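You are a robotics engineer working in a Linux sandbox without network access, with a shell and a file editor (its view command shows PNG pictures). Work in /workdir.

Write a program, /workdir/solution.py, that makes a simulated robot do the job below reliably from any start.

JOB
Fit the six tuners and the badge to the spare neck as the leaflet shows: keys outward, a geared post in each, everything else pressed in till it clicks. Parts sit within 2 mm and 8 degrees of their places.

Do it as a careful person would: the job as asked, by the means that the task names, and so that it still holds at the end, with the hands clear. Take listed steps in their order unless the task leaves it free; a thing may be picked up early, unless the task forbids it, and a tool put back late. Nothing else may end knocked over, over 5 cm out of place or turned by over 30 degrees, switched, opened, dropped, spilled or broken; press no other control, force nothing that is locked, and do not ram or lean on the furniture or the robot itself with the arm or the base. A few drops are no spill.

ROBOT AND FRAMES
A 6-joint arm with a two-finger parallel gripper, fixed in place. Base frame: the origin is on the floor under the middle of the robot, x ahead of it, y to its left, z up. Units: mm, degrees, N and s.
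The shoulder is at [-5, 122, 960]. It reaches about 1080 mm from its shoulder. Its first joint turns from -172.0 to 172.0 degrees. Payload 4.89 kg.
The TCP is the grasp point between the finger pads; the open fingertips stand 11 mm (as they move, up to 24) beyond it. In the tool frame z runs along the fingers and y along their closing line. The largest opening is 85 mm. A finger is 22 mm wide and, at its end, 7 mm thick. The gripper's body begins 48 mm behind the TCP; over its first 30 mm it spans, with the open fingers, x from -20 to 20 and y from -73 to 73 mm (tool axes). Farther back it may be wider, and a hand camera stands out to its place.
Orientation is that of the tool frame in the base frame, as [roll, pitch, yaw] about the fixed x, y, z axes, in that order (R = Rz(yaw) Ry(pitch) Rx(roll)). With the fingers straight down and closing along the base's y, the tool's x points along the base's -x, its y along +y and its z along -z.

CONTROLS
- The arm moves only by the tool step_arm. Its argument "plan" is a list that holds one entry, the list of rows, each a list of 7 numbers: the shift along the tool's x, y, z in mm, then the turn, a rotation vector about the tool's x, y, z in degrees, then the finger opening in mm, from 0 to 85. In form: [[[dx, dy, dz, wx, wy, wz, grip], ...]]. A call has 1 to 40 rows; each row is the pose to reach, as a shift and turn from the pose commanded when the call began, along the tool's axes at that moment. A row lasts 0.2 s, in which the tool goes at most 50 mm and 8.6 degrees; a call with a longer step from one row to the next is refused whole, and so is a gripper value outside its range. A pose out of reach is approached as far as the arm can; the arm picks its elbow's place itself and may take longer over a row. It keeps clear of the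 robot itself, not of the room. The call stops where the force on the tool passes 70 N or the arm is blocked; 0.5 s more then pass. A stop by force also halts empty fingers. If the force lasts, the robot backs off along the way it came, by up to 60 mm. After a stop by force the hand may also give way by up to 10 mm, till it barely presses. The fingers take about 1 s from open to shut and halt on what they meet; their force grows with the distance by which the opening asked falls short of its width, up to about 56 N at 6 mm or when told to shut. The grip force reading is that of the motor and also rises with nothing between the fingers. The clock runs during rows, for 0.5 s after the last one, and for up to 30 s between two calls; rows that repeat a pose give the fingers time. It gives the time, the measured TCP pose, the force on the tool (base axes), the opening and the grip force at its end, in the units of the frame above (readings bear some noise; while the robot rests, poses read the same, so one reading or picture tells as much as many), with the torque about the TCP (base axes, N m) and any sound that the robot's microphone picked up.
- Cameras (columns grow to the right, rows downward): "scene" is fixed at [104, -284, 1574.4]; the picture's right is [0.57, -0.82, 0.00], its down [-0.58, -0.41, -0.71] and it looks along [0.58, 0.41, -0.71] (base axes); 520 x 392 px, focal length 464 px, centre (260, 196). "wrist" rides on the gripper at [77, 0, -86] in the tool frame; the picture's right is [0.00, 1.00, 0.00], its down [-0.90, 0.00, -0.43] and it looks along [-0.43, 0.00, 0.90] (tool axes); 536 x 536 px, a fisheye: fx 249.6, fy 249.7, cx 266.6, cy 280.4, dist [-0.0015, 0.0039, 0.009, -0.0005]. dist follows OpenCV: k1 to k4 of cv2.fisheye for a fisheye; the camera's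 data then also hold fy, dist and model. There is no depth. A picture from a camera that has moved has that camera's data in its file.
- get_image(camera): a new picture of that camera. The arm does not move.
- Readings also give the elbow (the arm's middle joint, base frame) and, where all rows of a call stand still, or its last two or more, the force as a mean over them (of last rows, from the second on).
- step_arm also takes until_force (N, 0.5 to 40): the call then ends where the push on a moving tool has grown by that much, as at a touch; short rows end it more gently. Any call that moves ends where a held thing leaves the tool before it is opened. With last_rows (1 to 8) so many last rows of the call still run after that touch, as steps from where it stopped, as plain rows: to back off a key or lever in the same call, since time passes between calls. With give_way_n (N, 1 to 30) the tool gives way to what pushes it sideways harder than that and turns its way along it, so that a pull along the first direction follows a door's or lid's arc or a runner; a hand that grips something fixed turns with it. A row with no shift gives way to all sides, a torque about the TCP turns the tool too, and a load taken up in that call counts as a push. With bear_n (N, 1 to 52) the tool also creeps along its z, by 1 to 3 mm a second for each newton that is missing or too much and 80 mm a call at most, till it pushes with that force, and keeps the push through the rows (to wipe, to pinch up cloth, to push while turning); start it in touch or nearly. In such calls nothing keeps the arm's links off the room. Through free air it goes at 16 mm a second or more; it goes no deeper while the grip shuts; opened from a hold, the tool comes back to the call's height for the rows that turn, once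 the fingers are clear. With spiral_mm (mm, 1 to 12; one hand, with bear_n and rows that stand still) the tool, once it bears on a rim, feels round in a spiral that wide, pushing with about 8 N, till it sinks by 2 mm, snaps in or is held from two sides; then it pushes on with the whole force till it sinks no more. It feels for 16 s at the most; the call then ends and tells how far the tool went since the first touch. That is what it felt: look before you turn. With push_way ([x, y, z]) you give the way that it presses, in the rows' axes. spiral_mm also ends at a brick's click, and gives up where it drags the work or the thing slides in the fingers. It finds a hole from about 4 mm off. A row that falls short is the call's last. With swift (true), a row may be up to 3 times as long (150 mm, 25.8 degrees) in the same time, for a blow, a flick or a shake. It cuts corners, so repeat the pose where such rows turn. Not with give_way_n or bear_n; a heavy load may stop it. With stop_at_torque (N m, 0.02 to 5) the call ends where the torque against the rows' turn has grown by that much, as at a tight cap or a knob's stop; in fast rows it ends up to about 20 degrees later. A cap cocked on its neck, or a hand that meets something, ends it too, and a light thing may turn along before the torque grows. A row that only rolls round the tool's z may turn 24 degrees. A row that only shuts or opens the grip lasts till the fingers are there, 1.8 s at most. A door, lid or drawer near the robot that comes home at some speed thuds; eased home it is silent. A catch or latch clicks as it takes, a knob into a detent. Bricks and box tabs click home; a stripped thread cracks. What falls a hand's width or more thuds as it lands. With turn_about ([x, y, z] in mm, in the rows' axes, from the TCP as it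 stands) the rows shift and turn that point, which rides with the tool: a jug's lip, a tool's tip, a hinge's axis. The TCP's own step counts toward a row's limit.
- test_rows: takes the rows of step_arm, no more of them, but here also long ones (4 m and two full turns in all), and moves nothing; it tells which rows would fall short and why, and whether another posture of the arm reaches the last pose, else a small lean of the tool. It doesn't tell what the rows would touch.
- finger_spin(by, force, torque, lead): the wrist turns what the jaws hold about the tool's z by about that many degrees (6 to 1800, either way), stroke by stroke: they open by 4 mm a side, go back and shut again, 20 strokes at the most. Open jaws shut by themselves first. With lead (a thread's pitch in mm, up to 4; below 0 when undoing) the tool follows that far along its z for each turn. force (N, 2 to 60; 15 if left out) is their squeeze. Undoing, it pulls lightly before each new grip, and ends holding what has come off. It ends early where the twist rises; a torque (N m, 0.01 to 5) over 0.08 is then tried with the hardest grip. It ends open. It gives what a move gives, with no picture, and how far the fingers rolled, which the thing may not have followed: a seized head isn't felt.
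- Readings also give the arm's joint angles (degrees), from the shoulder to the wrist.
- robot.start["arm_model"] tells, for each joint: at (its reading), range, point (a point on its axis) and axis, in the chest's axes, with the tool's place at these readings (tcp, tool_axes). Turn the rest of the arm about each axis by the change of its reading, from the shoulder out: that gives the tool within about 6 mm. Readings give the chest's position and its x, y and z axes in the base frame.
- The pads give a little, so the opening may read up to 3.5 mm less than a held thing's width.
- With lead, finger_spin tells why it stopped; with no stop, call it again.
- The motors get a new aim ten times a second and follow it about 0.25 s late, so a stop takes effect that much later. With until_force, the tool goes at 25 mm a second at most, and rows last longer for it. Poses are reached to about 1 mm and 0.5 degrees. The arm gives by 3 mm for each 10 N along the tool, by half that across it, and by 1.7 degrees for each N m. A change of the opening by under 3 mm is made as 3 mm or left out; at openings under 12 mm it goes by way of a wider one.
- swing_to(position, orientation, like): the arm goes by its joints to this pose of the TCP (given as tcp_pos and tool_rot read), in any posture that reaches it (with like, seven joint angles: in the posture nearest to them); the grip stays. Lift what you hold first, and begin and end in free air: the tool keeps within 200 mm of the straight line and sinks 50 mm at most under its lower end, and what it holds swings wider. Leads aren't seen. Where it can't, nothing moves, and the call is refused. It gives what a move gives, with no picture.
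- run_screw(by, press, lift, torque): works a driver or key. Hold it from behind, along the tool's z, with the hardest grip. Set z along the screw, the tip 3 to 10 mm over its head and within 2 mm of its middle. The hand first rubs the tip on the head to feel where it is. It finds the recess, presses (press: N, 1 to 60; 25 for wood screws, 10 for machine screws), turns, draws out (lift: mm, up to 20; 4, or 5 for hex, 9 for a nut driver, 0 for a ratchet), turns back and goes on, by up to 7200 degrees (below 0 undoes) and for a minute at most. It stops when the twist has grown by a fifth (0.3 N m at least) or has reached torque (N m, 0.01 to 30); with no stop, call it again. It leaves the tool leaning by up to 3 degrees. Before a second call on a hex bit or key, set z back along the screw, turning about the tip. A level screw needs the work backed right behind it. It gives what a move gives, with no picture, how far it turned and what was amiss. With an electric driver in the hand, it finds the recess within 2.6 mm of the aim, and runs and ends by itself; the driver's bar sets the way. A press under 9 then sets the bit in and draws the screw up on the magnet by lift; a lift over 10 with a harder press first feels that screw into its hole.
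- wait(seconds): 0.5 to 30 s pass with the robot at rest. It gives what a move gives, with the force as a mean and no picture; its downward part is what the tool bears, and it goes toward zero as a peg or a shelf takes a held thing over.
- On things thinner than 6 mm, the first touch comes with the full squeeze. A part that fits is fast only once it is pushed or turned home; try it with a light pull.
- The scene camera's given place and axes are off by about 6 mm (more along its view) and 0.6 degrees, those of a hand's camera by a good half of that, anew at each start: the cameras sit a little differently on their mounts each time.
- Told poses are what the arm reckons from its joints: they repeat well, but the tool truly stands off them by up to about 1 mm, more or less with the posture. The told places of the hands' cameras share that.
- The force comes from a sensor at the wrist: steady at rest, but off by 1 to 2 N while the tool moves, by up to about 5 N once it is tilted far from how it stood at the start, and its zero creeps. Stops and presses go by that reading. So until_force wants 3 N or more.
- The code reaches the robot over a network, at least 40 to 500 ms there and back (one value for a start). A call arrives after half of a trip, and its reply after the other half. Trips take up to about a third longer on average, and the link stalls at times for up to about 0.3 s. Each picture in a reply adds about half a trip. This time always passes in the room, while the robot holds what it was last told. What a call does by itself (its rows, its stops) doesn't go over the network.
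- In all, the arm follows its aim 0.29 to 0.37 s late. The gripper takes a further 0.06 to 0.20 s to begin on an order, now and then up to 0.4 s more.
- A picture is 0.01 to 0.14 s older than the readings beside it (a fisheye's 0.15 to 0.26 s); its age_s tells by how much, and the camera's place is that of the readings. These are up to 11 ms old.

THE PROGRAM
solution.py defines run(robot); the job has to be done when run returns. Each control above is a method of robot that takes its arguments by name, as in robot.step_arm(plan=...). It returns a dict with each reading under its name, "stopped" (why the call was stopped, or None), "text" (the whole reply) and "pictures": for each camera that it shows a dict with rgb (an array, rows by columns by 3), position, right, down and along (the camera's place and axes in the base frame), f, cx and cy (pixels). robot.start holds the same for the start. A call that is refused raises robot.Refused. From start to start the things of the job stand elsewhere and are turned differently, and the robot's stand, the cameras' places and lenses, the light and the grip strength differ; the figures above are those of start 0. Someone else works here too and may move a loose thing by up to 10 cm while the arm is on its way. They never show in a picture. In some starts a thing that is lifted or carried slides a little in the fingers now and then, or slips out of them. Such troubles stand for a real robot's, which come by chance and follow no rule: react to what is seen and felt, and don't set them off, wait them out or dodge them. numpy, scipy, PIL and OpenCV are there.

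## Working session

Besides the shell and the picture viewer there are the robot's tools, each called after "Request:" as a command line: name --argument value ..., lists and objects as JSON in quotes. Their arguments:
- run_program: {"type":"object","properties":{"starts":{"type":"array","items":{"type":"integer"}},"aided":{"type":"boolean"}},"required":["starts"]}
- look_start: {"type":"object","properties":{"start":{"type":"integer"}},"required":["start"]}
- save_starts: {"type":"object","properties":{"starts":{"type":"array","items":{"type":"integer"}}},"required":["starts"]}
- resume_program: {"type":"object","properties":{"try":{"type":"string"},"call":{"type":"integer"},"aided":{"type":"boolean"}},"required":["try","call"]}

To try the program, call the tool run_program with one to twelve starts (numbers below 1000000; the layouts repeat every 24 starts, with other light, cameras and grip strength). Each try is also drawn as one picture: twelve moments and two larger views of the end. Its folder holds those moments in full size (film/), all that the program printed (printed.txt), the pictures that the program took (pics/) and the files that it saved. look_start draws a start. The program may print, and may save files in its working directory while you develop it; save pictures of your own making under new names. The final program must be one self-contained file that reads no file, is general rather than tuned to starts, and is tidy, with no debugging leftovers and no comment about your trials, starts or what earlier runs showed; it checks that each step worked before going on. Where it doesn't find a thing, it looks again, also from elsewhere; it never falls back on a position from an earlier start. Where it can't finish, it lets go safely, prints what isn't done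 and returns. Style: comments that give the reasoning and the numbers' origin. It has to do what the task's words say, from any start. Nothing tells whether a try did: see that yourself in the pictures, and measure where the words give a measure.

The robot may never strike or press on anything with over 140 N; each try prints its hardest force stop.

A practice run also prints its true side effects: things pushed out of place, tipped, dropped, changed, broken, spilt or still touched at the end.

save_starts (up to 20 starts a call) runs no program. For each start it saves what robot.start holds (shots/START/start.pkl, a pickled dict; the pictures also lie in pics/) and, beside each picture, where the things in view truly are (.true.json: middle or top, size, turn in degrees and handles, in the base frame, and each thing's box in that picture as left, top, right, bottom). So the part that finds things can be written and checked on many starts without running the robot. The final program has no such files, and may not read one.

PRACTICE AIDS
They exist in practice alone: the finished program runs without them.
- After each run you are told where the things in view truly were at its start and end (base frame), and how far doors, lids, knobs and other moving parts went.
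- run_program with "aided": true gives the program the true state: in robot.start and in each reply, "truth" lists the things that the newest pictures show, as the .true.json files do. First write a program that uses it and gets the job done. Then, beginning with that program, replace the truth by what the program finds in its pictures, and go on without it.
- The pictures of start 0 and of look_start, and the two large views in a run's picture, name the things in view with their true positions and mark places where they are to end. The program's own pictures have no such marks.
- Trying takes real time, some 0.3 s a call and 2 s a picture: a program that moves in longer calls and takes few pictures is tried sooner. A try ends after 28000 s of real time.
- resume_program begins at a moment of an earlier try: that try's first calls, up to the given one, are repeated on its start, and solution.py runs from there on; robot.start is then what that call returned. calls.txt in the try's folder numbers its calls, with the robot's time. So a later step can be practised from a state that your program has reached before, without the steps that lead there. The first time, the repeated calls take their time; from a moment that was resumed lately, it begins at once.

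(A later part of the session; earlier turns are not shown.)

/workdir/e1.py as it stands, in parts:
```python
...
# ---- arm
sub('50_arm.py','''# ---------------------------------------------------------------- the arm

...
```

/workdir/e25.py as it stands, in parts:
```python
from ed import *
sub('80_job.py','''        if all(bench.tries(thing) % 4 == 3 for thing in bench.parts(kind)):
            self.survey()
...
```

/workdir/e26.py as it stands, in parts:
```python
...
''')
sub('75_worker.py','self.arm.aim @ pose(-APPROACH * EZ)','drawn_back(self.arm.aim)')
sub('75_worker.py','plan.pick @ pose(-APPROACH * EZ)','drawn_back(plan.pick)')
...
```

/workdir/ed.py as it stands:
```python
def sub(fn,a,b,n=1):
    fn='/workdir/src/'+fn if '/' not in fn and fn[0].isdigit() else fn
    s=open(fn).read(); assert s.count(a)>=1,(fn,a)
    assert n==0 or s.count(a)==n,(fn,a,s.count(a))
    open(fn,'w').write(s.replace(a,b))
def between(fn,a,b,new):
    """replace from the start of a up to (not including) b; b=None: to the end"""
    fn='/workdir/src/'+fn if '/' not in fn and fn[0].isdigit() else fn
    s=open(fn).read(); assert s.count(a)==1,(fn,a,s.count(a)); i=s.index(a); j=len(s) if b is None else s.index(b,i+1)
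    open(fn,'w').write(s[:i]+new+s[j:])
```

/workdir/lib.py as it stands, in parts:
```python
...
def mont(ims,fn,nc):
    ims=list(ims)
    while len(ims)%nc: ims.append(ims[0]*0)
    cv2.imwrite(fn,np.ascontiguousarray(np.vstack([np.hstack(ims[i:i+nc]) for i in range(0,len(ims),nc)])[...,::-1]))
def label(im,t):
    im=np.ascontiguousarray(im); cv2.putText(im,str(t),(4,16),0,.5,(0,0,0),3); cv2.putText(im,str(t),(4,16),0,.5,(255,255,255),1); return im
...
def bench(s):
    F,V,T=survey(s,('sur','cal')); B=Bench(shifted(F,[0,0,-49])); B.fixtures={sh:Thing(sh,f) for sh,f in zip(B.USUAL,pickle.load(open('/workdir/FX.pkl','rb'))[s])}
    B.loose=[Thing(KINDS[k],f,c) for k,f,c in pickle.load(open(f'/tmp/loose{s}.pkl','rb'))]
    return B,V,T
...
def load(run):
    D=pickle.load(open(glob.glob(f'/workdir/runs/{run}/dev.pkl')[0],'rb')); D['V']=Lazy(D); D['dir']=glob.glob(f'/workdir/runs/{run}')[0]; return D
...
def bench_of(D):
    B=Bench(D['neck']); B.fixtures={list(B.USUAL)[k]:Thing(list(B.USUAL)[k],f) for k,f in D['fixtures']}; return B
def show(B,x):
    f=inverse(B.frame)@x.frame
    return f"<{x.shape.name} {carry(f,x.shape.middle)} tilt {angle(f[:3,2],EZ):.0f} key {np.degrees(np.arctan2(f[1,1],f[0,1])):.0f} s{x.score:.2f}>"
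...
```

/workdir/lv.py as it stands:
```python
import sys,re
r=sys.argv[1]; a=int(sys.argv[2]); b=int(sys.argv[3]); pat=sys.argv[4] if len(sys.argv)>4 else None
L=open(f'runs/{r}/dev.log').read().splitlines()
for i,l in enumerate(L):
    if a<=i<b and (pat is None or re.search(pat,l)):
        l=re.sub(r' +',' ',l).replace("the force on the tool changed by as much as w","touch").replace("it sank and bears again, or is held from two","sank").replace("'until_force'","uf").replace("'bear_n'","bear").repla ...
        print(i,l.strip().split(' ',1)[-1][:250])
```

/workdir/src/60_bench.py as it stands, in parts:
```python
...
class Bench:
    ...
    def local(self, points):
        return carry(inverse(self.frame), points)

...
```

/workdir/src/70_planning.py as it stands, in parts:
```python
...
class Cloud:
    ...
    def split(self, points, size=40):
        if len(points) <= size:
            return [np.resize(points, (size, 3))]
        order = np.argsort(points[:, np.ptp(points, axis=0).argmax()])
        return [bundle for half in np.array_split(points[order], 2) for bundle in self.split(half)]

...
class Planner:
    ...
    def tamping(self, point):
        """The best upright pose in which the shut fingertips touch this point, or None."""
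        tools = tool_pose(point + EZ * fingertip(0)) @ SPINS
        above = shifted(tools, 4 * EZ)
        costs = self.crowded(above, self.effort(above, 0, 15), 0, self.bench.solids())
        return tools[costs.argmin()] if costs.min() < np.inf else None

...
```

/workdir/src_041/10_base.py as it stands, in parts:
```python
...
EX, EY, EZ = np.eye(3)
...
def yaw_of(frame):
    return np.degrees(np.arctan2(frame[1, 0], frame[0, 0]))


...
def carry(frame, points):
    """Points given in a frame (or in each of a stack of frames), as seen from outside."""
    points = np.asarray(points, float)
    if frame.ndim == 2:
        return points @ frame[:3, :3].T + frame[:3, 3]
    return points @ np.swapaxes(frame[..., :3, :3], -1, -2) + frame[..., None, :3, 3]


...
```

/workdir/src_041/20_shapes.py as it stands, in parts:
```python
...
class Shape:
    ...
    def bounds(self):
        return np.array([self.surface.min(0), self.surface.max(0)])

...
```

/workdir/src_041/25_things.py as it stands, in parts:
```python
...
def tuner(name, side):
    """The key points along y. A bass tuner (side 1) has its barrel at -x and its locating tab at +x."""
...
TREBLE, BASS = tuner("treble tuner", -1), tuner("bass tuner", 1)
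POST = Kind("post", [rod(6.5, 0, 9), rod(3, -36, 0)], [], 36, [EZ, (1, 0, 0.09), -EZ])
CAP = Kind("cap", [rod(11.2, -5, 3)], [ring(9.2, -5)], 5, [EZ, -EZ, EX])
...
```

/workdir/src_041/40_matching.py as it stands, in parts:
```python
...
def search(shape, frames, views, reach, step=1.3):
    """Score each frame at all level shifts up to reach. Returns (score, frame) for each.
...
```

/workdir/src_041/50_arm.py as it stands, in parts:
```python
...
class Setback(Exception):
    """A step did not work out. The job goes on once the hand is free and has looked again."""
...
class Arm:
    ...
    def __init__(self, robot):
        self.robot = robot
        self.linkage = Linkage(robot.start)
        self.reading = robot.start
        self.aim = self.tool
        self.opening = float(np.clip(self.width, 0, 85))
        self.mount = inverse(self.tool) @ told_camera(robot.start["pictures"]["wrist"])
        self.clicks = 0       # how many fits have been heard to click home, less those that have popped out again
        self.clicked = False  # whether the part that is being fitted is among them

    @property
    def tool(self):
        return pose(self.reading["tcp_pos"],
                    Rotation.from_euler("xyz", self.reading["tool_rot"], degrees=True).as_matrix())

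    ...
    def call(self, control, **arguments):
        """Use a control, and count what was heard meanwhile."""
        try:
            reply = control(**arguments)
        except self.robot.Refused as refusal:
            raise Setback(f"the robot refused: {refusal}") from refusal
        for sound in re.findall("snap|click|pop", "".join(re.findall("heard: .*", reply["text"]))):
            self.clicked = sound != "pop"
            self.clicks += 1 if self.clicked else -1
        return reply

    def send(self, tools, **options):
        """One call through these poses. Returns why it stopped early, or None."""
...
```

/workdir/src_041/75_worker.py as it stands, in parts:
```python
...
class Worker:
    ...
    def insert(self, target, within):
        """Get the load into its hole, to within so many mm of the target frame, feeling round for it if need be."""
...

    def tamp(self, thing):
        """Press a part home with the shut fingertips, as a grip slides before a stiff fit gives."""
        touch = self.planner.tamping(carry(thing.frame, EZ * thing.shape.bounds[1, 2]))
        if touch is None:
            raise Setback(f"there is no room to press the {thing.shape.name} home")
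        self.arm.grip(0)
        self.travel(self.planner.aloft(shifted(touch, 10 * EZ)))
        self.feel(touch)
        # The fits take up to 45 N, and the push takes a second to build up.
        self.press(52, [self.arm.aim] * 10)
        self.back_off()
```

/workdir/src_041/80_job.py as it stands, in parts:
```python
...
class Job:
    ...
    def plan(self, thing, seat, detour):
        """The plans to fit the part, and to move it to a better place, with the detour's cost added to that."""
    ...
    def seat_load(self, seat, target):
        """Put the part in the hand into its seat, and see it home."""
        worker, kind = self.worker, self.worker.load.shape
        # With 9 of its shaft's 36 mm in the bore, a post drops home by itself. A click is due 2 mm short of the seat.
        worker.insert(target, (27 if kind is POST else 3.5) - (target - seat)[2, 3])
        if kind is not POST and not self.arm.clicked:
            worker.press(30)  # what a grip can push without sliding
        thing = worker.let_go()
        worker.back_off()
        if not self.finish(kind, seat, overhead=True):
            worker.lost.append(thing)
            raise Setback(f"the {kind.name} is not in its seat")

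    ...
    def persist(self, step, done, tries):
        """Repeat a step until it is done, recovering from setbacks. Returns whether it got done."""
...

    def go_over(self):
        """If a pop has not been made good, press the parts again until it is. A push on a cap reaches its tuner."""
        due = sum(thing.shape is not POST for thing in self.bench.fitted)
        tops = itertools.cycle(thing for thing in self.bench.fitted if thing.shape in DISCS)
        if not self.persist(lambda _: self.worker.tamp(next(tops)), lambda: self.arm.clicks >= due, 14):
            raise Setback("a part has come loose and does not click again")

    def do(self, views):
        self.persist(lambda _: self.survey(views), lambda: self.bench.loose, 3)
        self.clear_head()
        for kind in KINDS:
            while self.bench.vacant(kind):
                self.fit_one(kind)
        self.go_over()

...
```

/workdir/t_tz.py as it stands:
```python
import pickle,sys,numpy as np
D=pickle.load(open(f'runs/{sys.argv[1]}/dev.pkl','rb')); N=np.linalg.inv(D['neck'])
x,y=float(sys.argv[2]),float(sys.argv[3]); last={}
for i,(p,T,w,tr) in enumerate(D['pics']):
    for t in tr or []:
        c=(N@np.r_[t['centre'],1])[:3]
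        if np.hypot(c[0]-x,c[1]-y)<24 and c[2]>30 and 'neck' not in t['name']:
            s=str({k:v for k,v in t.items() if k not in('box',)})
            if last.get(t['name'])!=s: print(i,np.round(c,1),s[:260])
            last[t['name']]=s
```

```bash
cd /workdir && python lv.py 042_start278 50 66 | cut -c1-190; echo ...; python lv.py 042_start278 140 200 | cut -c1-190; python t_tz.py 042_start278 -30 44 | cut -c1-200 | head -30
```

```text
50 send#193 t498.3 {uf: 5} @[-22.5 0.1 89.4] off [-0.5 -0.5 7.4] tilt 5 F [1.2, 1.1, 1.1] w 18.1 touch
51 send#194 t507.4 {bear: 10, sp: 3} @[-21.7 3.4 81.1] off [0.8 3.3 -8.3] tilt 4 F [0.17, 2.02, 7.88] w 18.1 sank
52 send#195 t509.2 {bear: 30} @[-21.4 3.3 80.2] off [0.3 -0.1 -0.9] tilt 4 F [-5.02, 0.6, 22.5] w 17.7
53 <let_go <bass [-38.3 -1. 49.7] tilt 1 key 180 s0.59>
54 seated [64] True
55 >tamp <bass [-38.9 -3.3 51.5] tilt 0 key 180 s0.30>
56 send#203 t524.0 {bear: 52} @[-21.3 0. 87.8] off [0.3 0.3 -1.4] tilt 0 F [-10.21, 0.78, 41.72] w 0.0 ['heard: snap']
57 send#204 t526.0 {} @[-22. 0. 93.5] off [-0.6 0.1 -24.3] tilt 0 F [0.46, 0.89, -0.73] w 0.0 ['heard: pop']
58 >tamp <bass [-38.9 -3.3 51.5] tilt 0 key 180 s0.30>
59 send#208 t533.1 {uf: 5} @[-21.8 -0.4 89.2] off [0.2 -0.4 1.3] tilt 0 F [1.3, 0.5, 0.7] w 0.0 touch
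60 send#209 t535.9 {bear: 52} @[-21.6 -0.3 87.7] off [0.2 0.1 -1.5] tilt 0 F [-9.65, 0.71, 40.43] w 0.0 ['heard: snap']
61 >fit_one bass
62 <inspect <bass [-165.7 231.6 21.8] tilt 2 key 180 s0.57>
63 take <plan 6.2 w18 tilt 2> -> <bass [-38.9 40.8 51.5] tilt 0 key 180 s0.00>
64 lastlook pic68 s0.50 moved [-0.4 0.1 -0.] [0. -0. -0.1]
65 regard pic69 moved [-0.2 -0. 0.2] [-0. 0.5 -0.8] lean 1 truth-est [0.1 0.4 -0.8] tilt 2 vs 1
...
140 <inspect <cap [-150.7 -214.2 22.] tilt 0 key 90 s0.61>
141 take <plan 8.2 w22 tilt 0> -> <cap [-22. -44.1 62.9] tilt 0 key 75 s0.00>
142 lastlook pic125 s0.48 moved [-0.2 -0. -0.] [0. 0. -0.]
143 regard pic126 moved [-0.5 0. -0.1] [0. 0. 0.] lean 0 truth-est [0.6 0. 0.1] tilt 0 vs 0
144 send#452 t1204.1 {uf: 5} @[-21.4 -40.9 88.1] off [0.6 -0.4 4.4] tilt 1 F [0.8, -0.4, 1.6] w 21.7 touch
145 send#453 t1213.2 {bear: 10, sp: 3} @[-22.7 -39.6 84.5] off [-1.3 1.3 -3.6] tilt 1 F [0.43, -0.46, 8.1] w 21.7 sank
146 send#454 t1215.0 {bear: 30} @[-22.6 -39.6 82.6] off [0.1 0. -1.9] tilt 1 F [-4.11, 0.93, 21.99] w 21.7 ['heard: snap']
147 <let_go <cap [-22.1 -43.6 61.9] tilt 2 key 74 s0.61>
148 >fit_one cap
149 <inspect <cap [-64.5 -215.2 22.7] tilt 0 key 90 s0.47>
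150 take <plan 8.3 w22 tilt 0> -> <cap [-22. -0. 62.9] tilt 0 key 60 s0.00>
151 lastlook pic130 s0.52 moved [-0.5 -0. -0.] [-0. 0. 0.]
152 regard pic131 moved [0.2 0. 0.3] [0. 0.1 0.] lean 0 truth-est [0.2 -0. -0.] tilt 1 vs 0
153 send#475 t1272.8 {uf: 5} @[-21.8 3.9 85.] off [0.3 0.2 1.] tilt 0 F [1.1, 0.7, 1.1] w 22.4 touch
154 send#476 t1274.6 {bear: 30} @[-22.1 3.9 83.3] off [-0.3 0. -1.7] tilt 0 F [-4.69, 0.76, 22.09] w 22.4 ['heard: snap']
155 <let_go <cap [-22. 0.1 62.2] tilt 0 key 60 s0.47>
156 >fit_one cap
157 <inspect <cap [-21.8 -215.7 22.5] tilt 0 key 90 s0.51>
158 take <plan 8.2 w22 tilt 0> -> <cap [-22. 44.1 62.9] tilt 0 key 60 s0.00>
159 lastlook pic135 s0.43 moved [0.2 -0.1 -0.] [0. 0. -0.]
160 regard pic136 moved [0.1 -0. 0.1] [0. -0.1 -0.] lean 0 truth-est [-0.2 0.5 -0.8] tilt 0 vs 0
161 send#496 t1330.4 {uf: 5} @[-19.9 48.3 85.9] off [0.9 -0.3 4.] tilt 0 F [0.5, 0.4, 1.1] w 21.7 touch
162 send#497 t1337.0 {bear: 10, sp: 3} @[-19.4 48.5 85.4] off [0.5 0.2 -0.5] tilt 1 F [-1.26, 0.43, 8.49] w 21.7 sank
163 send#498 t1338.6 {} @[-19.6 48.4 102.2] off [-0.2 -0.1 -0.5] tilt 1 F [0.6, 0.1, -0.7] w 21.7 ['heard: pop']
164 regard pic137 moved [0.1 -0. 0.] [0. -0.1 -0.] lean 0 truth-est [-0.1 -0. -0.7] tilt 0 vs 0
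165 send#501 t1342.1 {uf: 5} @[-20.8 48.9 95.7] off [-0. 0.1 13.8] tilt 0 F [0.4, 0.3, 1.0] w 21.7 touch
166 !bring ("something lies over the cap's place")
167 <let_go <cap [-145.2 447.1 7.3] tilt 6 key 75 s0.51>
168 >search_for <cap [-22. 44.1 62.9] tilt 0 key 60 s0.00>
169 seated [138, 139, 140] False
170 <fixtures_stand True
171 found <ca [-145.2 447.1 7.3] tilt 6 key 75 s0.51> <ca [-83.8 -227.4 14.8] tilt 0 key 90 s0.22> {'thorough': True}
172 <inspect <cap [-145.4 446.9 2.8] tilt 0 key 90 s0.72>
173 take <plan 12.5 w22 tilt 0> -> <cap [-22. 44.1 62.9] tilt 0 key 60 s0.00>
174 lastlook pic150 s0.60 moved [-0.2 0.1 -0.] [0. 0. 0.]
175 regard pic151 moved [-0.4 -0. -0.2] [0. -0.1 -0.] lean 0 truth-est [-0.2 -0.2 -0.8] tilt 1 vs 0
176 send#542 t1450.6 {uf: 5} @[-21.9 44.8 101.6] off [0.2 1.2 15.2] tilt 0 F [0.8, 0.5, 1.7] w 22.4 touch
177 !bring ("something lies over the cap's place")
178 <let_go <cap [-142.1 454.8 6.3] tilt 10 key 44 s0.72>
179 >search_for <cap [-22. 44.1 62.9] tilt 0 key 60 s0.00>
180 seated [152, 153, 154] False
181 <fixtures_stand True
182 found <ca [-142.1 454.8 6.3] tilt 10 key 44 s0.72> <ca [-83.8 -227.4 14.8] tilt 0 key 90 s0.22> {'thorough': True}
183 <inspect <cap [-141.8 455. 3.1] tilt 0 key 90 s0.73>
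184 take <plan 12.0 w22 tilt 0> -> <cap [-22. 44.1 62.9] tilt 0 key 60 s0.00>
185 lastlook pic164 s0.62 moved [-0.2 -0.4 -0.] [0. -0. 0.]
186 regard pic165 moved [-0.5 -0. -0.2] [-0. -0. -0.] lean 0 truth-est [0.3 0.5 -0.4] tilt 0 vs 0
187 send#583 t1556.8 {uf: 5} @[-22.9 44.6 101.2] off [-0.9 0.4 15.5] tilt 0 F [0.5, 0.0, 1.0] w 21.7 touch
188 !bring ("something lies over the cap's place")
189 <let_go <cap [-142.9 452.9 5.3] tilt 10 key 44 s0.73>
190 >search_for <cap [-22. 44.1 62.9] tilt 0 key 60 s0.00>
191 seated [166, 167, 168] False
192 <fixtures_stand True
193 found <ca [-142.9 452.9 5.3] tilt 10 key 44 s0.73> <ca [-83.8 -227.4 14.8] tilt 0 key 90 s0.22> {'thorough': True}
194 <inspect <cap [-143.2 453.8 3.1] tilt 0 key 90 s0.73>
195 take <plan 12.0 w22 tilt 0> -> <cap [-22. 44.1 62.9] tilt 0 key 60 s0.00>
196 lastlook pic178 s0.66 moved [-0.2 -0.3 -0.] [0. -0. 0.]
197 regard pic179 moved [-0.2 -0. 0.] [0. -0.1 -0.] lean 0 truth-est [0.5 0.4 -0.9] tilt 0 vs 0
198 send#625 t1665.0 {uf: 5} @[-22. 44.5 101.9] off [0. 0.6 15.3] tilt 0 F [0.5, -0.3, 1.6] w 22.4 touch
199 !bring ("something lies over the cap's place")
69 [-38.8  40.4  90.9] {'name': 'bass tuner', 'centre': [726.0, 140.0, 831.0], 'size': [38.0, 52.0, 25.0], 'yaw': -89.0, 'tilt': 2, 'foot_top_z': [817.0, 844.0]}
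70 [-38.8  41.4  51.9] {'name': 'bass tuner', 'centre': [726.0, 141.0, 792.0], 'size': [38.0, 52.0, 25.0], 'yaw': -90.0, 'tilt': 0, 'foot_top_z': [779.0, 804.0]}
104 [-23.8  44.4  99.9] {'name': 'geared post', 'centre': [741.0, 144.0, 840.0], 'size': [13.0, 13.0, 45.0], 'yaw': 85.0, 'tilt': 1, 'foot_top_z': [818.0, 863.0]}
105 [-21.8  44.3  40.9] {'name': 'geared post', 'centre': [743.0, 144.0, 781.0], 'size': [13.0, 13.0, 45.0], 'yaw': 99.0, 'tilt': 0, 'foot_top_z': [759.0, 804.0]}
136 [-21.8  44.3  82.9] {'name': 'tuner cap', 'centre': [743.0, 144.0, 823.0], 'size': [22.0, 22.0, 8.0], 'yaw': -120.0, 'tilt': 0, 'foot_top_z': [819.0, 827.0]}
137 [-22.8  45.3  57.9] {'name': 'geared post', 'centre': [742.0, 145.0, 798.0], 'size': [13.0, 13.0, 45.0], 'yaw': 100.0, 'tilt': 2, 'foot_top_z': [775.0, 820.0]}
137 [-39.8  41.4  68.9] {'name': 'bass tuner', 'centre': [725.0, 141.0, 809.0], 'size': [38.0, 52.0, 25.0], 'yaw': -90.0, 'tilt': 2, 'foot_top_z': [795.0, 822.0]}
137 [-21.8  44.3  83.9] {'name': 'tuner cap', 'centre': [743.0, 144.0, 824.0], 'size': [22.0, 22.0, 8.0], 'yaw': -120.0, 'tilt': 0, 'foot_top_z': [820.0, 828.0]}
138 [-24.8  45.4  51.9] {'name': 'geared post', 'centre': [740.0, 145.0, 792.0], 'size': [13.0, 13.0, 45.0], 'yaw': 103.0, 'tilt': 16, 'foot_top_z': [769.0, 816.0]}
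138 [-43.8  44.5  56.9] {'name': 'bass tuner', 'centre': [721.0, 144.0, 797.0], 'size': [38.0, 52.0, 25.0], 'yaw': -100.0, 'tilt': 18, 'foot_top_z': [775.0, 819.0]}
151 [-21.8  44.3  82.9] {'name': 'tuner cap', 'centre': [743.0, 144.0, 823.0], 'size': [22.0, 22.0, 8.0], 'yaw': -135.0, 'tilt': 1, 'foot_top_z': [819.0, 827.0]}
152 [-24.8  45.4  51.9] {'name': 'geared post', 'centre': [740.0, 145.0, 792.0], 'size': [13.0, 13.0, 45.0], 'yaw': 103.0, 'tilt': 15, 'foot_top_z': [769.0, 816.0]}
152 [-43.8  45.5  56.9] {'name': 'bass tuner', 'centre': [721.0, 145.0, 797.0], 'size': [38.0, 52.0, 25.0], 'yaw': -100.0, 'tilt': 18, 'foot_top_z': [775.0, 818.0]}
165 [-23.8  43.4  82.9] {'name': 'tuner cap', 'centre': [741.0, 143.0, 823.0], 'size': [22.0, 22.0, 8.0], 'yaw': 180.0, 'tilt': 0, 'foot_top_z': [819.0, 827.0]}
166 [-24.8  45.4  51.9] {'name': 'geared post', 'centre': [740.0, 145.0, 792.0], 'size': [13.0, 13.0, 45.0], 'yaw': 104.0, 'tilt': 15, 'foot_top_z': [769.0, 816.0]}
166 [-43.8  45.5  56.9] {'name': 'bass tuner', 'centre': [721.0, 145.0, 797.0], 'size': [38.0, 52.0, 25.0], 'yaw': -100.0, 'tilt': 17, 'foot_top_z': [776.0, 818.0]}
179 [-22.8  43.3  82.9] {'name': 'tuner cap', 'centre': [742.0, 143.0, 823.0], 'size': [22.0, 22.0, 8.0], 'yaw': 137.0, 'tilt': 0, 'foot_top_z': [819.0, 827.0]}
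180 [-43.8  45.5  56.9] {'name': 'bass tuner', 'centre': [721.0, 145.0, 797.0], 'size': [38.0, 52.0, 25.0], 'yaw': -100.0, 'tilt': 18, 'foot_top_z': [775.0, 818.0]}
193 [-21.8  44.3  83.9] {'name': 'tuner cap', 'centre': [743.0, 144.0, 824.0], 'size': [22.0, 22.0, 8.0], 'yaw': 92.0, 'tilt': 1, 'foot_top_z': [820.0, 828.0]}
194 [-24.8  45.4  51.9] {'name': 'geared post', 'centre': [740.0, 145.0, 792.0], 'size': [13.0, 13.0, 45.0], 'yaw': 104.0, 'tilt': 16, 'foot_top_z': [769.0, 816.0]}
194 [-43.8  45.5  56.9] {'name': 'bass tuner', 'centre': [721.0, 145.0, 797.0], 'size': [38.0, 52.0, 25.0], 'yaw': -100.0, 'tilt': 18, 'foot_top_z': [776.0, 818.0]}
210 [-19.8  44.3  83.9] {'name': 'tuner cap', 'centre': [745.0, 144.0, 824.0], 'size': [22.0, 22.0, 8.0], 'yaw': 46.0, 'tilt': 0, 'foot_top_z': [820.0, 828.0]}
211 [-24.8  45.4  51.9] {'name': 'geared post', 'centre': [740.0, 145.0, 792.0], 'size': [13.0, 13.0, 45.0], 'yaw': 105.0, 'tilt': 16, 'foot_top_z': [769.0, 816.0]}
211 [-43.8  45.5  56.9] {'name': 'bass tuner', 'centre': [721.0, 145.0, 797.0], 'size': [38.0, 52.0, 25.0], 'yaw': -100.0, 'tilt': 18, 'foot_top_z': [775.0, 818.0]}
251 [-23.8  44.4  83.9] {'name': 'tuner cap', 'centre': [741.0, 144.0, 824.0], 'size': [22.0, 22.0, 8.0], 'yaw': -1.0, 'tilt': 0, 'foot_top_z': [820.0, 828.0]}
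252 [-43.8  45.5  56.9] {'name': 'bass tuner', 'centre': [721.0, 145.0, 797.0], 'size': [38.0, 52.0, 25.0], 'yaw': -100.0, 'tilt': 18, 'foot_top_z': [776.0, 818.0]}
265 [-20.8  44.3  82.9] {'name': 'tuner cap', 'centre': [744.0, 144.0, 823.0], 'size': [22.0, 22.0, 8.0], 'yaw': -45.0, 'tilt': 1, 'foot_top_z': [818.0, 827.0]}
266 [-43.8  45.5  56.9] {'name': 'bass tuner', 'centre': [721.0, 145.0, 797.0], 'size': [38.0, 52.0, 25.0], 'yaw': -100.0, 'tilt': 18, 'foot_top_z': [775.0, 818.0]}
309 [-22.8  43.3  82.9] {'name': 'tuner cap', 'centre': [742.0, 143.0, 823.0], 'size': [22.0, 22.0, 8.0], 'yaw': -93.0, 'tilt': 0, 'foot_top_z': [819.0, 827.0]}
310 [-24.8  45.4  51.9] {'name': 'geared post', 'centre': [740.0, 145.0, 792.0], 'size': [13.0, 13.0, 45.0], 'yaw': 105.0, 'tilt': 15, 'foot_top_z': [769.0, 816.0]}
```

```bash
cd /workdir && python lv.py 042_start285 0 110 | cut -c1-190
```

```text
0 neck [715. 100.2 740.] -0.06897888501359666 mount [78.3 -1.5 -91.]
1 >survey [9]
2 found <tr [-116.1 480.9 12.2] tilt 47 key 64 s0.52> <tr [-238.2 -33.4 9.5] tilt 20 key -99 s0.51> <tr [-138.7 171.2 21.8] tilt 2 key -0 s0.50>
3 found <ba [-72.2 -83.6 9.1] tilt 21 key -90 s0.56> <ba [-79.6 72.6 12.2] tilt 48 key 93 s0.47> <ba [-252.6 327.1 12.3] tilt 48 key 100 s0.44>
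4 found <po [-258.3 64.5 23.1] tilt 0 key 90 s0.65> <po [-96. -19.2 22.9] tilt 0 key 90 s0.59> <po [222.1 -205.1 22.8] tilt 1 key 90 s0.57> <po [70.4 -40.5 22.2] tilt 1 key 90 s0.49> <po [11
5 found <ca [-135. -218.6 22.5] tilt 0 key 90 s0.65> <ca [-177.8 -214.8 22.3] tilt 0 key 90 s0.64> <ca [-6.6 -229.9 22.5] tilt 0 key 90 s0.64> <ca [-49.3 -226.2 22.5] tilt 0 key 90 s0.61> <c
6 found <ba [-47.8 221.9 6.2] tilt 0 key 90 s0.50>
7 >clear_head
8 >fit_one treble
9 <inspect <treble [-116.6 480.8 11.8] tilt 47 key 63 s0.50>
10 take <plan 10.2 w18 tilt 27> -> <treble [38.9 -47.5 51.5] tilt 0 key 0 s0.00>
11 lastlook pic40 s0.57 moved [-0. 0.2 0.] [0. -0. -0.8]
12 regard pic41 moved [0.3 0. 0.] [0.1 -1.8 -0.1] lean 22 truth-est [0.6 -0.2 -0.4] tilt 1 vs 2
13 send#90 t175.2 {uf: 5} @[24.9 -35. 90.4] off [0.5 0.2 8.1] tilt 22 F [0.1, 1.1, -1.3] w 17.2 touch
14 send#91 t181.0 {bear: 10, sp: 3} @[23.8 -35.9 83.2] off [-1.1 -0.9 -7.2] tilt 21 F [-1.29, -0.46, 6.11] w 17.2 sank
15 send#92 t182.7 {bear: 30} @[24.2 -35.5 81.4] off [0.4 0.4 -1.8] tilt 22 F [-4.38, 0.65, 21.6] w 17.2 ['heard: snap']
16 <let_go <treble [39.2 -48.2 51.] tilt 1 key -1 s0.50>
17 >fit_one treble
18 <inspect <treble [-238.3 -33.5 9.3] tilt 19 key -100 s0.55>
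19 take <plan 7.3 w18 tilt 19> -> <treble [38.9 -3.4 51.5] tilt 0 key 0 s0.00>
20 lastlook pic45 s0.61 moved [0.2 0. 0.] [0. -0. 1.5]
21 regard pic46 moved [-0.1 -0. 0.1] [0. -0.5 -0.] lean 1 truth-est [0.5 0.3 -0.7] tilt 1 vs 1
22 send#113 t249.2 {uf: 5} @[20.4 7.4 80.2] off [-0.1 -0.1 1.2] tilt 0 F [-0.5, 0.1, -0.1] w 17.6 touch
23 send#114 t251.0 {bear: 30} @[20.7 7.5 79.5] off [0.3 0.1 -0.7] tilt 1 F [-6.62, 0.45, 22.48] w 17.6
24 <let_go <treble [39.2 -3.5 52.1] tilt 0 key 0 s0.55>
25 seated [47] True
26 >tamp <treble [38.9 -3.4 51.5] tilt 0 key 0 s0.30>
27 send#121 t262.6 {uf: 5} @[21.8 -0.5 89.1] off [-0.2 -0.5 1.2] tilt 0 F [-0.7, 0.2, 0.4] w 0.0 touch
28 send#122 t265.3 {bear: 52} @[21.8 -0.3 87.3] off [0. 0.2 -1.8] tilt 0 F [-12.26, 0.21, 40.51] w 0.0 ['heard: snap']
29 >fit_one treble
30 <inspect <treble [-138.5 171.2 21.8] tilt 3 key -0 s0.57>
31 take <plan 6.2 w18 tilt 3> -> <treble [38.9 40.7 51.5] tilt 0 key 0 s0.00>
32 lastlook pic51 s0.48 moved [0.1 0.5 -0.] [0. -0. 0.4]
33 regard pic52 moved [-0.2 -0. -0.2] [0. -0.3 -0.8] lean 1 truth-est [0.3 -0.1 -0.6] tilt 1 vs 0
34 send#143 t337.4 {bear: 30} @[22. 51.4 79.4] off [0.1 -0.2 -2.] tilt 1 F [-6.44, 0.1, 22.57] w 18.0 ['heard: snap']
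35 <let_go <treble [38.8 40.6 50.8] tilt 0 key -0 s0.57>
36 >fit_one bass
37 <inspect <bass [-71.7 -83.5 9.7] tilt 21 key -89 s0.60>
38 take <plan 9.8 w18 tilt 12> -> <bass [-38.9 -47.4 51.5] tilt 0 key 180 s0.00>
39 lastlook pic56 s0.59 moved [0.1 0. -0.] [-0. 0. 0.9]
40 regard pic57 moved [-0.4 0.1 -0.2] [-0.1 -0.2 -0.5] lean 10 truth-est [-0.1 -0.2 0.4] tilt 1 vs 0
41 send#164 t399.4 {uf: 5} @[-20.2 -33.2 81.7] off [-0. 0. 1.4] tilt 9 F [-0.4, 0.3, 0.9] w 17.6 touch
42 send#165 t401.1 {bear: 30} @[-20. -32.9 80.4] off [0.2 0.3 -1.3] tilt 10 F [-6.47, 0.66, 21.88] w 17.6 ['heard: snap']
43 <let_go <bass [-38.7 -47.3 51.7] tilt 1 key 180 s0.60>
44 >fit_one bass
45 <inspect <bass [-79.8 72.3 11.4] tilt 44 key 91 s0.56>
46 take <plan 9.3 w18 tilt 35> -> <bass [-38.9 -3.3 51.5] tilt 0 key 180 s0.00>
47 lastlook pic61 s0.63 moved [0.5 0.3 0.] [-0. -0. 1.9]
48 regard pic62 moved [-0.3 -0. 0.6] [0.1 -0. -0.6] lean 10 truth-est [1.4 -0.3 -0.9] tilt 3 vs 0
49 send#185 t462.5 {uf: 5} @[-21.8 9.5 88.6] off [0.2 -0.5 8.2] tilt 10 F [-0.5, 0.7, 0.9] w 18.0 touch
50 send#186 t467.4 {bear: 10, sp: 3} @[-22.6 11.1 79.5] off [-0.8 1.6 -9.1] tilt 10 F [-0.95, 1.29, 6.66] w 18.0 sank
51 send#187 t469.1 {bear: 30} @[-22.3 11.4 77.8] off [0.3 0.3 -1.7] tilt 11 F [-5.54, 0.27, 21.67] w 18.0 ['heard: snap']
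52 <let_go <bass [-39. -2.5 49.] tilt 1 key 180 s0.56>
53 >fit_one bass
54 <inspect <bass [-252.6 326.7 11.4] tilt 45 key 98 s0.51>
55 take <plan 8.3 w18 tilt 45> -> <bass [-38.9 40.8 51.5] tilt 0 key 180 s0.00>
56 lastlook pic66 s0.45 moved [0.1 -0.4 -0.] [0. -0. -0.1]
57 send#205 t521.5 {uf: 20} @[-260.9 303.9 59.7] off [-100.1 -0.1 -54.2] tilt 45 F [0.4, -0.6, 4.7] w 0.0 the held thing left the tool; the commanded p
58 !bring ('the bass is not in the fingers as it should be')
59 send#206 t523.2 {} @[-261. 303.9 59.7] off [-0.1 0. 0.] tilt 45 F [0.24, -0.44, 4.72] w 26.8 ['heard: thud, thud']
60 <let_go <bass [-252.6 326.4 36.1] tilt 45 key 97 s0.51>
61 >search_for <bass [-252.6 326.4 36.1] tilt 45 key 97 s0.51>
62 <fixtures_stand True
63 found {'thorough': True}
64 >survey
65 found <ba [-157.7 -67.8 21.8] tilt 58 key -100 s0.20>
66 found <po [-257.7 64.2 23.4] tilt 1 key 90 s0.66> <po [-95.6 -19.5 23.4] tilt 1 key 90 s0.56> <po [54. 62.1 22.6] tilt 1 key 90 s0.53> <po [110.5 -35.6 22.4] tilt 1 key 90 s0.53> <po [222
67 found <ca [36.4 -234. 22.4] tilt 0 key 90 s0.65> <ca [-6.5 -230.2 22.3] tilt 0 key 90 s0.63> <ca [-49.4 -226.2 22.5] tilt 0 key 90 s0.59> <ca [-92.2 -222.5 22.3] tilt 0 key 90 s0.58> <ca 
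68 found <ba [-47.3 222. 5.7] tilt 0 key 90 s0.62>
69 found <ba [-261.8 87.3 18.] tilt 70 key 90 s0.24> <ba [-145.8 -62.9 40.8] tilt 83 key -108 s0.21> {'thorough': True}
70 found <po [-257.7 64.2 23.4] tilt 1 key 90 s0.66> <po [-95.6 -19.5 23.4] tilt 1 key 90 s0.56> <po [54. 62.1 22.6] tilt 1 key 90 s0.53> <po [110.5 -35.6 22.4] tilt 1 key 90 s0.53> <po [222
71 !inspect ('there is no bass where one was expected')
72 !inspect ('there is no bass where one was expected')
73 >survey
74 found
75 found <po [-258. 64.6 22.9] tilt 1 key 90 s0.67> <po [-95.5 -19.2 22.9] tilt 1 key 90 s0.60> <po [110.8 -35.7 22.7] tilt 0 key 90 s0.57> <po [54.5 62.4 22.7] tilt 0 key 90 s0.55> <po [224
76 found <ca [-48.9 -226.4 22.2] tilt 0 key 90 s0.63> <ca [-6.1 -230.3 22.1] tilt 0 key 90 s0.63> <ca [36.5 -234. 22.2] tilt 0 key 90 s0.62> <ca [-91.9 -222.4 22.2] tilt 0 key 90 s0.61> <ca 
77 found <ba [-47.4 222.1 6.1] tilt 0 key 90 s0.49> <ba [-151.5 -57.9 21.7] tilt 0 key 90 s0.23> <ba [-201.4 -291.7 5.4] tilt 0 key 90 s0.22>
78 found {'thorough': True}
79 found <po [-258. 64.6 22.9] tilt 1 key 90 s0.67> <po [-95.5 -19.2 22.9] tilt 1 key 90 s0.60> <po [110.8 -35.7 22.7] tilt 0 key 90 s0.57> <po [54.5 62.4 22.7] tilt 0 key 90 s0.55> <po [224
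80 seated [127, 128, 129] False
81 >survey
82 found
83 found <po [-258.2 64.2 23.2] tilt 0 key 90 s0.68> <po [-96. -19.1 23.3] tilt 0 key 90 s0.57> <po [222.5 -205.8 22.] tilt 1 key 90 s0.51> <po [110.5 -35.9 22.5] tilt 0 key 90 s0.51> <po [5
84 found <ca [-177.7 -214.7 22.6] tilt 0 key 90 s0.65> <ca [-6.6 -229.9 22.8] tilt 0 key 90 s0.64> <ca [36.2 -233.8 22.7] tilt 0 key 90 s0.63> <ca [-49.5 -226. 22.8] tilt 0 key 90 s0.62> <ca
85 found <ba [-47.7 222.1 6.3] tilt 0 key 90 s0.50>
86 found {'thorough': True}
87 seated [157, 158, 159] False
88 >survey
89 found
90 found <po [-95.2 -19.5 22.9] tilt 1 key 90 s0.58> <po [-257.8 64.4 23.5] tilt 1 key 90 s0.57> <po [54.3 62.1 22.7] tilt 1 key 90 s0.55> <po [110.6 -35.7 22.9] tilt 1 key 90 s0.51> <po [22
91 found <ca [36.4 -233.8 22.7] tilt 0 key 90 s0.62> <ca [-6.5 -230.2 22.4] tilt 0 key 90 s0.60> <ca [-135. -218.6 22.4] tilt 0 key 90 s0.56> <ca [-92.1 -222.5 22.4] tilt 0 key 90 s0.54> <ca
92 found <ba [-47.4 221.9 6.] tilt 0 key 90 s0.58> <ba [-198.9 -296. 5.4] tilt 0 key 90 s0.20>
93 found <ba [-258.3 76. 23.1] tilt 65 key 5 s0.21> <ba [-262.2 38.6 17.9] tilt 68 key 88 s0.20> <ba [-151.7 -66.6 41.7] tilt 76 key 134 s0.20> {'thorough': True}
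94 found <po [-95.2 -19.5 22.9] tilt 1 key 90 s0.58> <po [-257.8 64.4 23.5] tilt 1 key 90 s0.57> <po [54.3 62.1 22.7] tilt 1 key 90 s0.55> <po [110.6 -35.7 22.9] tilt 1 key 90 s0.51> <po [22
95 seated [186, 187, 188] False
96 !inspect ('there is no bass where one was expected')
97 >survey
98 found
99 found <po [-258.3 64.3 22.8] tilt 1 key 90 s0.69> <po [-95.7 -19.4 22.6] tilt 1 key 90 s0.64> <po [110.7 -35.8 22.8] tilt 0 key 90 s0.57> <po [70.2 -40.4 22.7] tilt 1 key 90 s0.53> <po [5
100 found <ca [-49.2 -225.9 22.7] tilt 0 key 90 s0.63> <ca [36.2 -233.6 22.6] tilt 0 key 90 s0.60> <ca [-6.7 -229.8 22.8] tilt 0 key 90 s0.60> <ca [-92. -222.1 22.5] tilt 0 key 90 s0.59> <ca
101 found <ba [-47.2 222.2 6.1] tilt 0 key 90 s0.52> <ba [-152.3 -57.9 21.4] tilt 0 key 90 s0.24> <ba [-201. -291.4 5.5] tilt 0 key 90 s0.22>
102 found <ba [-264.8 -372.1 22.3] tilt 68 key 21 s0.32> {'thorough': True}
103 !inspect ('there is no bass where one was expected')
104 >survey
105 found
106 found <po [-258.3 64.3 23.1] tilt 0 key 90 s0.62> <po [-95.9 -18.8 22.8] tilt 0 key 90 s0.56> <po [221.7 -204.8 23.3] tilt 1 key 90 s0.49> <po [110.4 -35.8 23.3] tilt 0 key 90 s0.47> <po
107 found <ca [36.1 -233.6 22.3] tilt 0 key 90 s0.69> <ca [-49.4 -226. 22.4] tilt 0 key 90 s0.67> <ca [-6.6 -229.7 22.4] tilt 0 key 90 s0.67> <ca [-177.8 -214.7 22.5] tilt 0 key 90 s0.64> <c
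108 found <ba [-47.6 222.1 6.3] tilt 0 key 90 s0.51>
109 found {'thorough': True}
```

```bash
cd /workdir && cat > t_cap.py <<'E'
import re,glob,sys,numpy as np
rows=[]
def off(l): return float(re.search(r'off \[(.*?)\]',l).group(1).split()[2])
for f in sorted(glob.glob('runs/0[234]*/dev.log')):
    L=open(f).read().splitlines(); kind=None
    for i,l in enumerate(L):
        m=re.search(r'take <plan.*-> <(\w+)',l)
        if m: kind=m.group(1)
        if "'spiral_mm'" in l and kind==sys.argv[1] and 'until_force' in L[i-1]:
            nxt=[x for x in L[i+1:i+3]]
            pressed="'bear_n': 30" in nxt[0] or 'snap' in l
            rows.append((off(L[i-1])+off(l),off(L[i-1]),pressed,'sank' in l,f.split('/')[1],i,re.search(r"'spiral_mm': (\d)",l).group(1),re.findall('heard: [a-z, ]*',l+nxt[0]+nxt[1])))
rows.sort()
print(len(rows)); print(np.histogram([r[0] for r in rows],np.arange(-2,8,.5)))
for r in rows:
    if r[0]>float(sys.argv[2]) or not r[2]: print('%.1f %.1f'%r[:2],*r[2:])
E
python t_cap.py cap 2.0
```

```text
157
(array([ 1,  0,  7, 24, 15, 69, 37,  2,  1,  0,  0,  1,  0,  0,  0,  0,  0,
        0,  0]), array([-2. , -1.5, -1. , -0.5,  0. ,  0.5,  1. ,  1.5,  2. ,  2.5,  3. ,
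        3.5,  4. ,  4.5,  5. ,  5.5,  6. ,  6.5,  7. ,  7.5]))
2.4 6.2 True True 031_start214 159 3 ['heard: snap']
3.5 4.0 False True 042_start278 162 3 ['heard: pop']
```

```bash
cd /workdir && export OMP_NUM_THREADS=1 OPENBLAS_NUM_THREADS=1 && cat ed.py && cat > e27.py <<'E'
from ed import *
sub('50_arm.py','''        self.clicked = False  # whether the part that is being fitted is among them
''','''        self.clicked = False  # whether the part that is being fitted is among them
        self.popped_at = self.tool[:3, 3]  # where the hand was when a pop was last heard
''')
sub('50_arm.py','''            self.clicks += 1 if self.clicked else -1
''','''            self.clicks += 1 if self.clicked else -1
            if not self.clicked:
                self.popped_at = self.tool[:3, 3]
''')
sub('75_worker.py','''    def tamp(self, thing):
        """Press a part home with the shut fingertips, as a grip slides before a stiff fit gives."""
        touch = self.planner.tamping(carry(thing.frame, EZ * thing.shape.bounds[1, 2]))
''','''    def tamp(self, thing, capped=False):
        """Press a part home with the shut fingertips, as a grip slides before a stiff fit gives.

        A cap that has clicked passes no push on to its tuner. That is then pressed on its barrel's outer end,
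        with the fingertips' middle far enough out for them to pass the cap by 3 mm.
        """
        kind = thing.shape
        spot = (19 if kind is TREBLE else -19, 20, 9) if capped else EZ * kind.bounds[1, 2]
        touch = self.planner.tamping(carry(thing.frame, spot))
''')
sub('75_worker.py','''press the {thing.shape.name} home''','''press the {kind.name} home''')
between('80_job.py','    def go_over(self):','    def do(self','''    def go_over(self):
        """If a pop has not been made good, press the parts again until it is, beginning where it was heard."""
        parts = sorted((thing for thing in reversed(self.bench.fitted) if thing.shape is not POST),
                       key=lambda thing: np.linalg.norm((thing.frame[:3, 3] - self.arm.popped_at)[:2]))

        def step(attempt):
            thing = parts[attempt % len(parts)]
            self.worker.tamp(thing, capped=thing.shape.keyed)

        if not self.persist(step, lambda: self.arm.clicks >= len(parts), 2 * len(parts)):
            raise Setback("a part has come loose and does not click again")

''')
sub('80_job.py','''        # With 9 of its shaft's 36 mm in the bore, a post drops home by itself. A click is due 2 mm short of the seat.
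        worker.insert(target, (27 if kind is POST else 3.5) - (target - seat)[2, 3])
''','''        # With 9 of its shaft's 36 mm in the bore, a post drops home by itself. A click is due 2 mm short of the seat.
        # A cap that is past the cup's rim at all may already grip it, and lifting it again would pull the tuner out.
        worker.insert(target, {POST: 27, CAP: 4.2}.get(kind, 3.5) - (target - seat)[2, 3])
''')
E
python e27.py; grep -n "def go_over" -A16 src/80_job.py; cat > t_wo.py <<'E'
from lib import *
D=load('042_start285'); B=bench_of(D); print({k:show(B,t) if hasattr(t.shape,'name') else (B.local(t.frame[:3,3]),yaw_of(t.frame)) for k,t in enumerate(B.fixtures.values())})
i,k,f0,f1=[x for x in D['last'] if x[0]==66][0]
v=D['V'][66]; V=D['V']
mont([label(V[j].rgb.astype(np.uint8),j) for j in (63,64,65,66)],'v/a.png',2)
E
python t_wo.py
```

```text
def sub(fn,a,b,n=1):
    fn='/workdir/src/'+fn if '/' not in fn and fn[0].isdigit() else fn
    s=open(fn).read(); assert s.count(a)>=1,(fn,a)
    assert n==0 or s.count(a)==n,(fn,a,s.count(a))
    open(fn,'w').write(s.replace(a,b))
def between(fn,a,b,new):
    """replace from the start of a up to (not including) b; b=None: to the end"""
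    fn='/workdir/src/'+fn if '/' not in fn and fn[0].isdigit() else fn
    s=open(fn).read(); assert s.count(a)==1,(fn,a,s.count(a)); i=s.index(a); j=len(s) if b is None else s.index(b,i+1)
    open(fn,'w').write(s[:i]+new+s[j:])
229:    def go_over(self):
230-        """If a pop has not been made good, press the parts again until it is, beginning where it was heard."""
231-        parts = sorted((thing for thing in reversed(self.bench.fitted) if thing.shape is not POST),
232-                       key=lambda thing: np.linalg.norm((thing.frame[:3, 3] - self.arm.popped_at)[:2]))
233-
234-        def step(attempt):
235-            thing = parts[attempt % len(parts)]
236-            self.worker.tamp(thing, capped=thing.shape.keyed)
237-
238-        if not self.persist(step, lambda: self.arm.clicks >= len(parts), 2 * len(parts)):
239-            raise Setback("a part has come loose and does not click again")
240-
241-    def do(self, views):
242-        self.persist(lambda _: self.survey(views), lambda: self.bench.loose, 3)
243-        self.clear_head()
244-        for kind in KINDS:
245-            while self.bench.vacant(kind):
{0: (array([-155.5,  199.8,    0.1]), np.float64(-0.08256549563170229)), 1: (array([ -68.4, -199.9,    0.1]), np.float64(-5.2277711456868525)), 2: (array([-155.1,  -60.4,   -0. ]), np.float64(0.12233096902421194)), 3: (array([185.6,  60.4,   0.3]), np.float64(-1.952464513588388))}
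```

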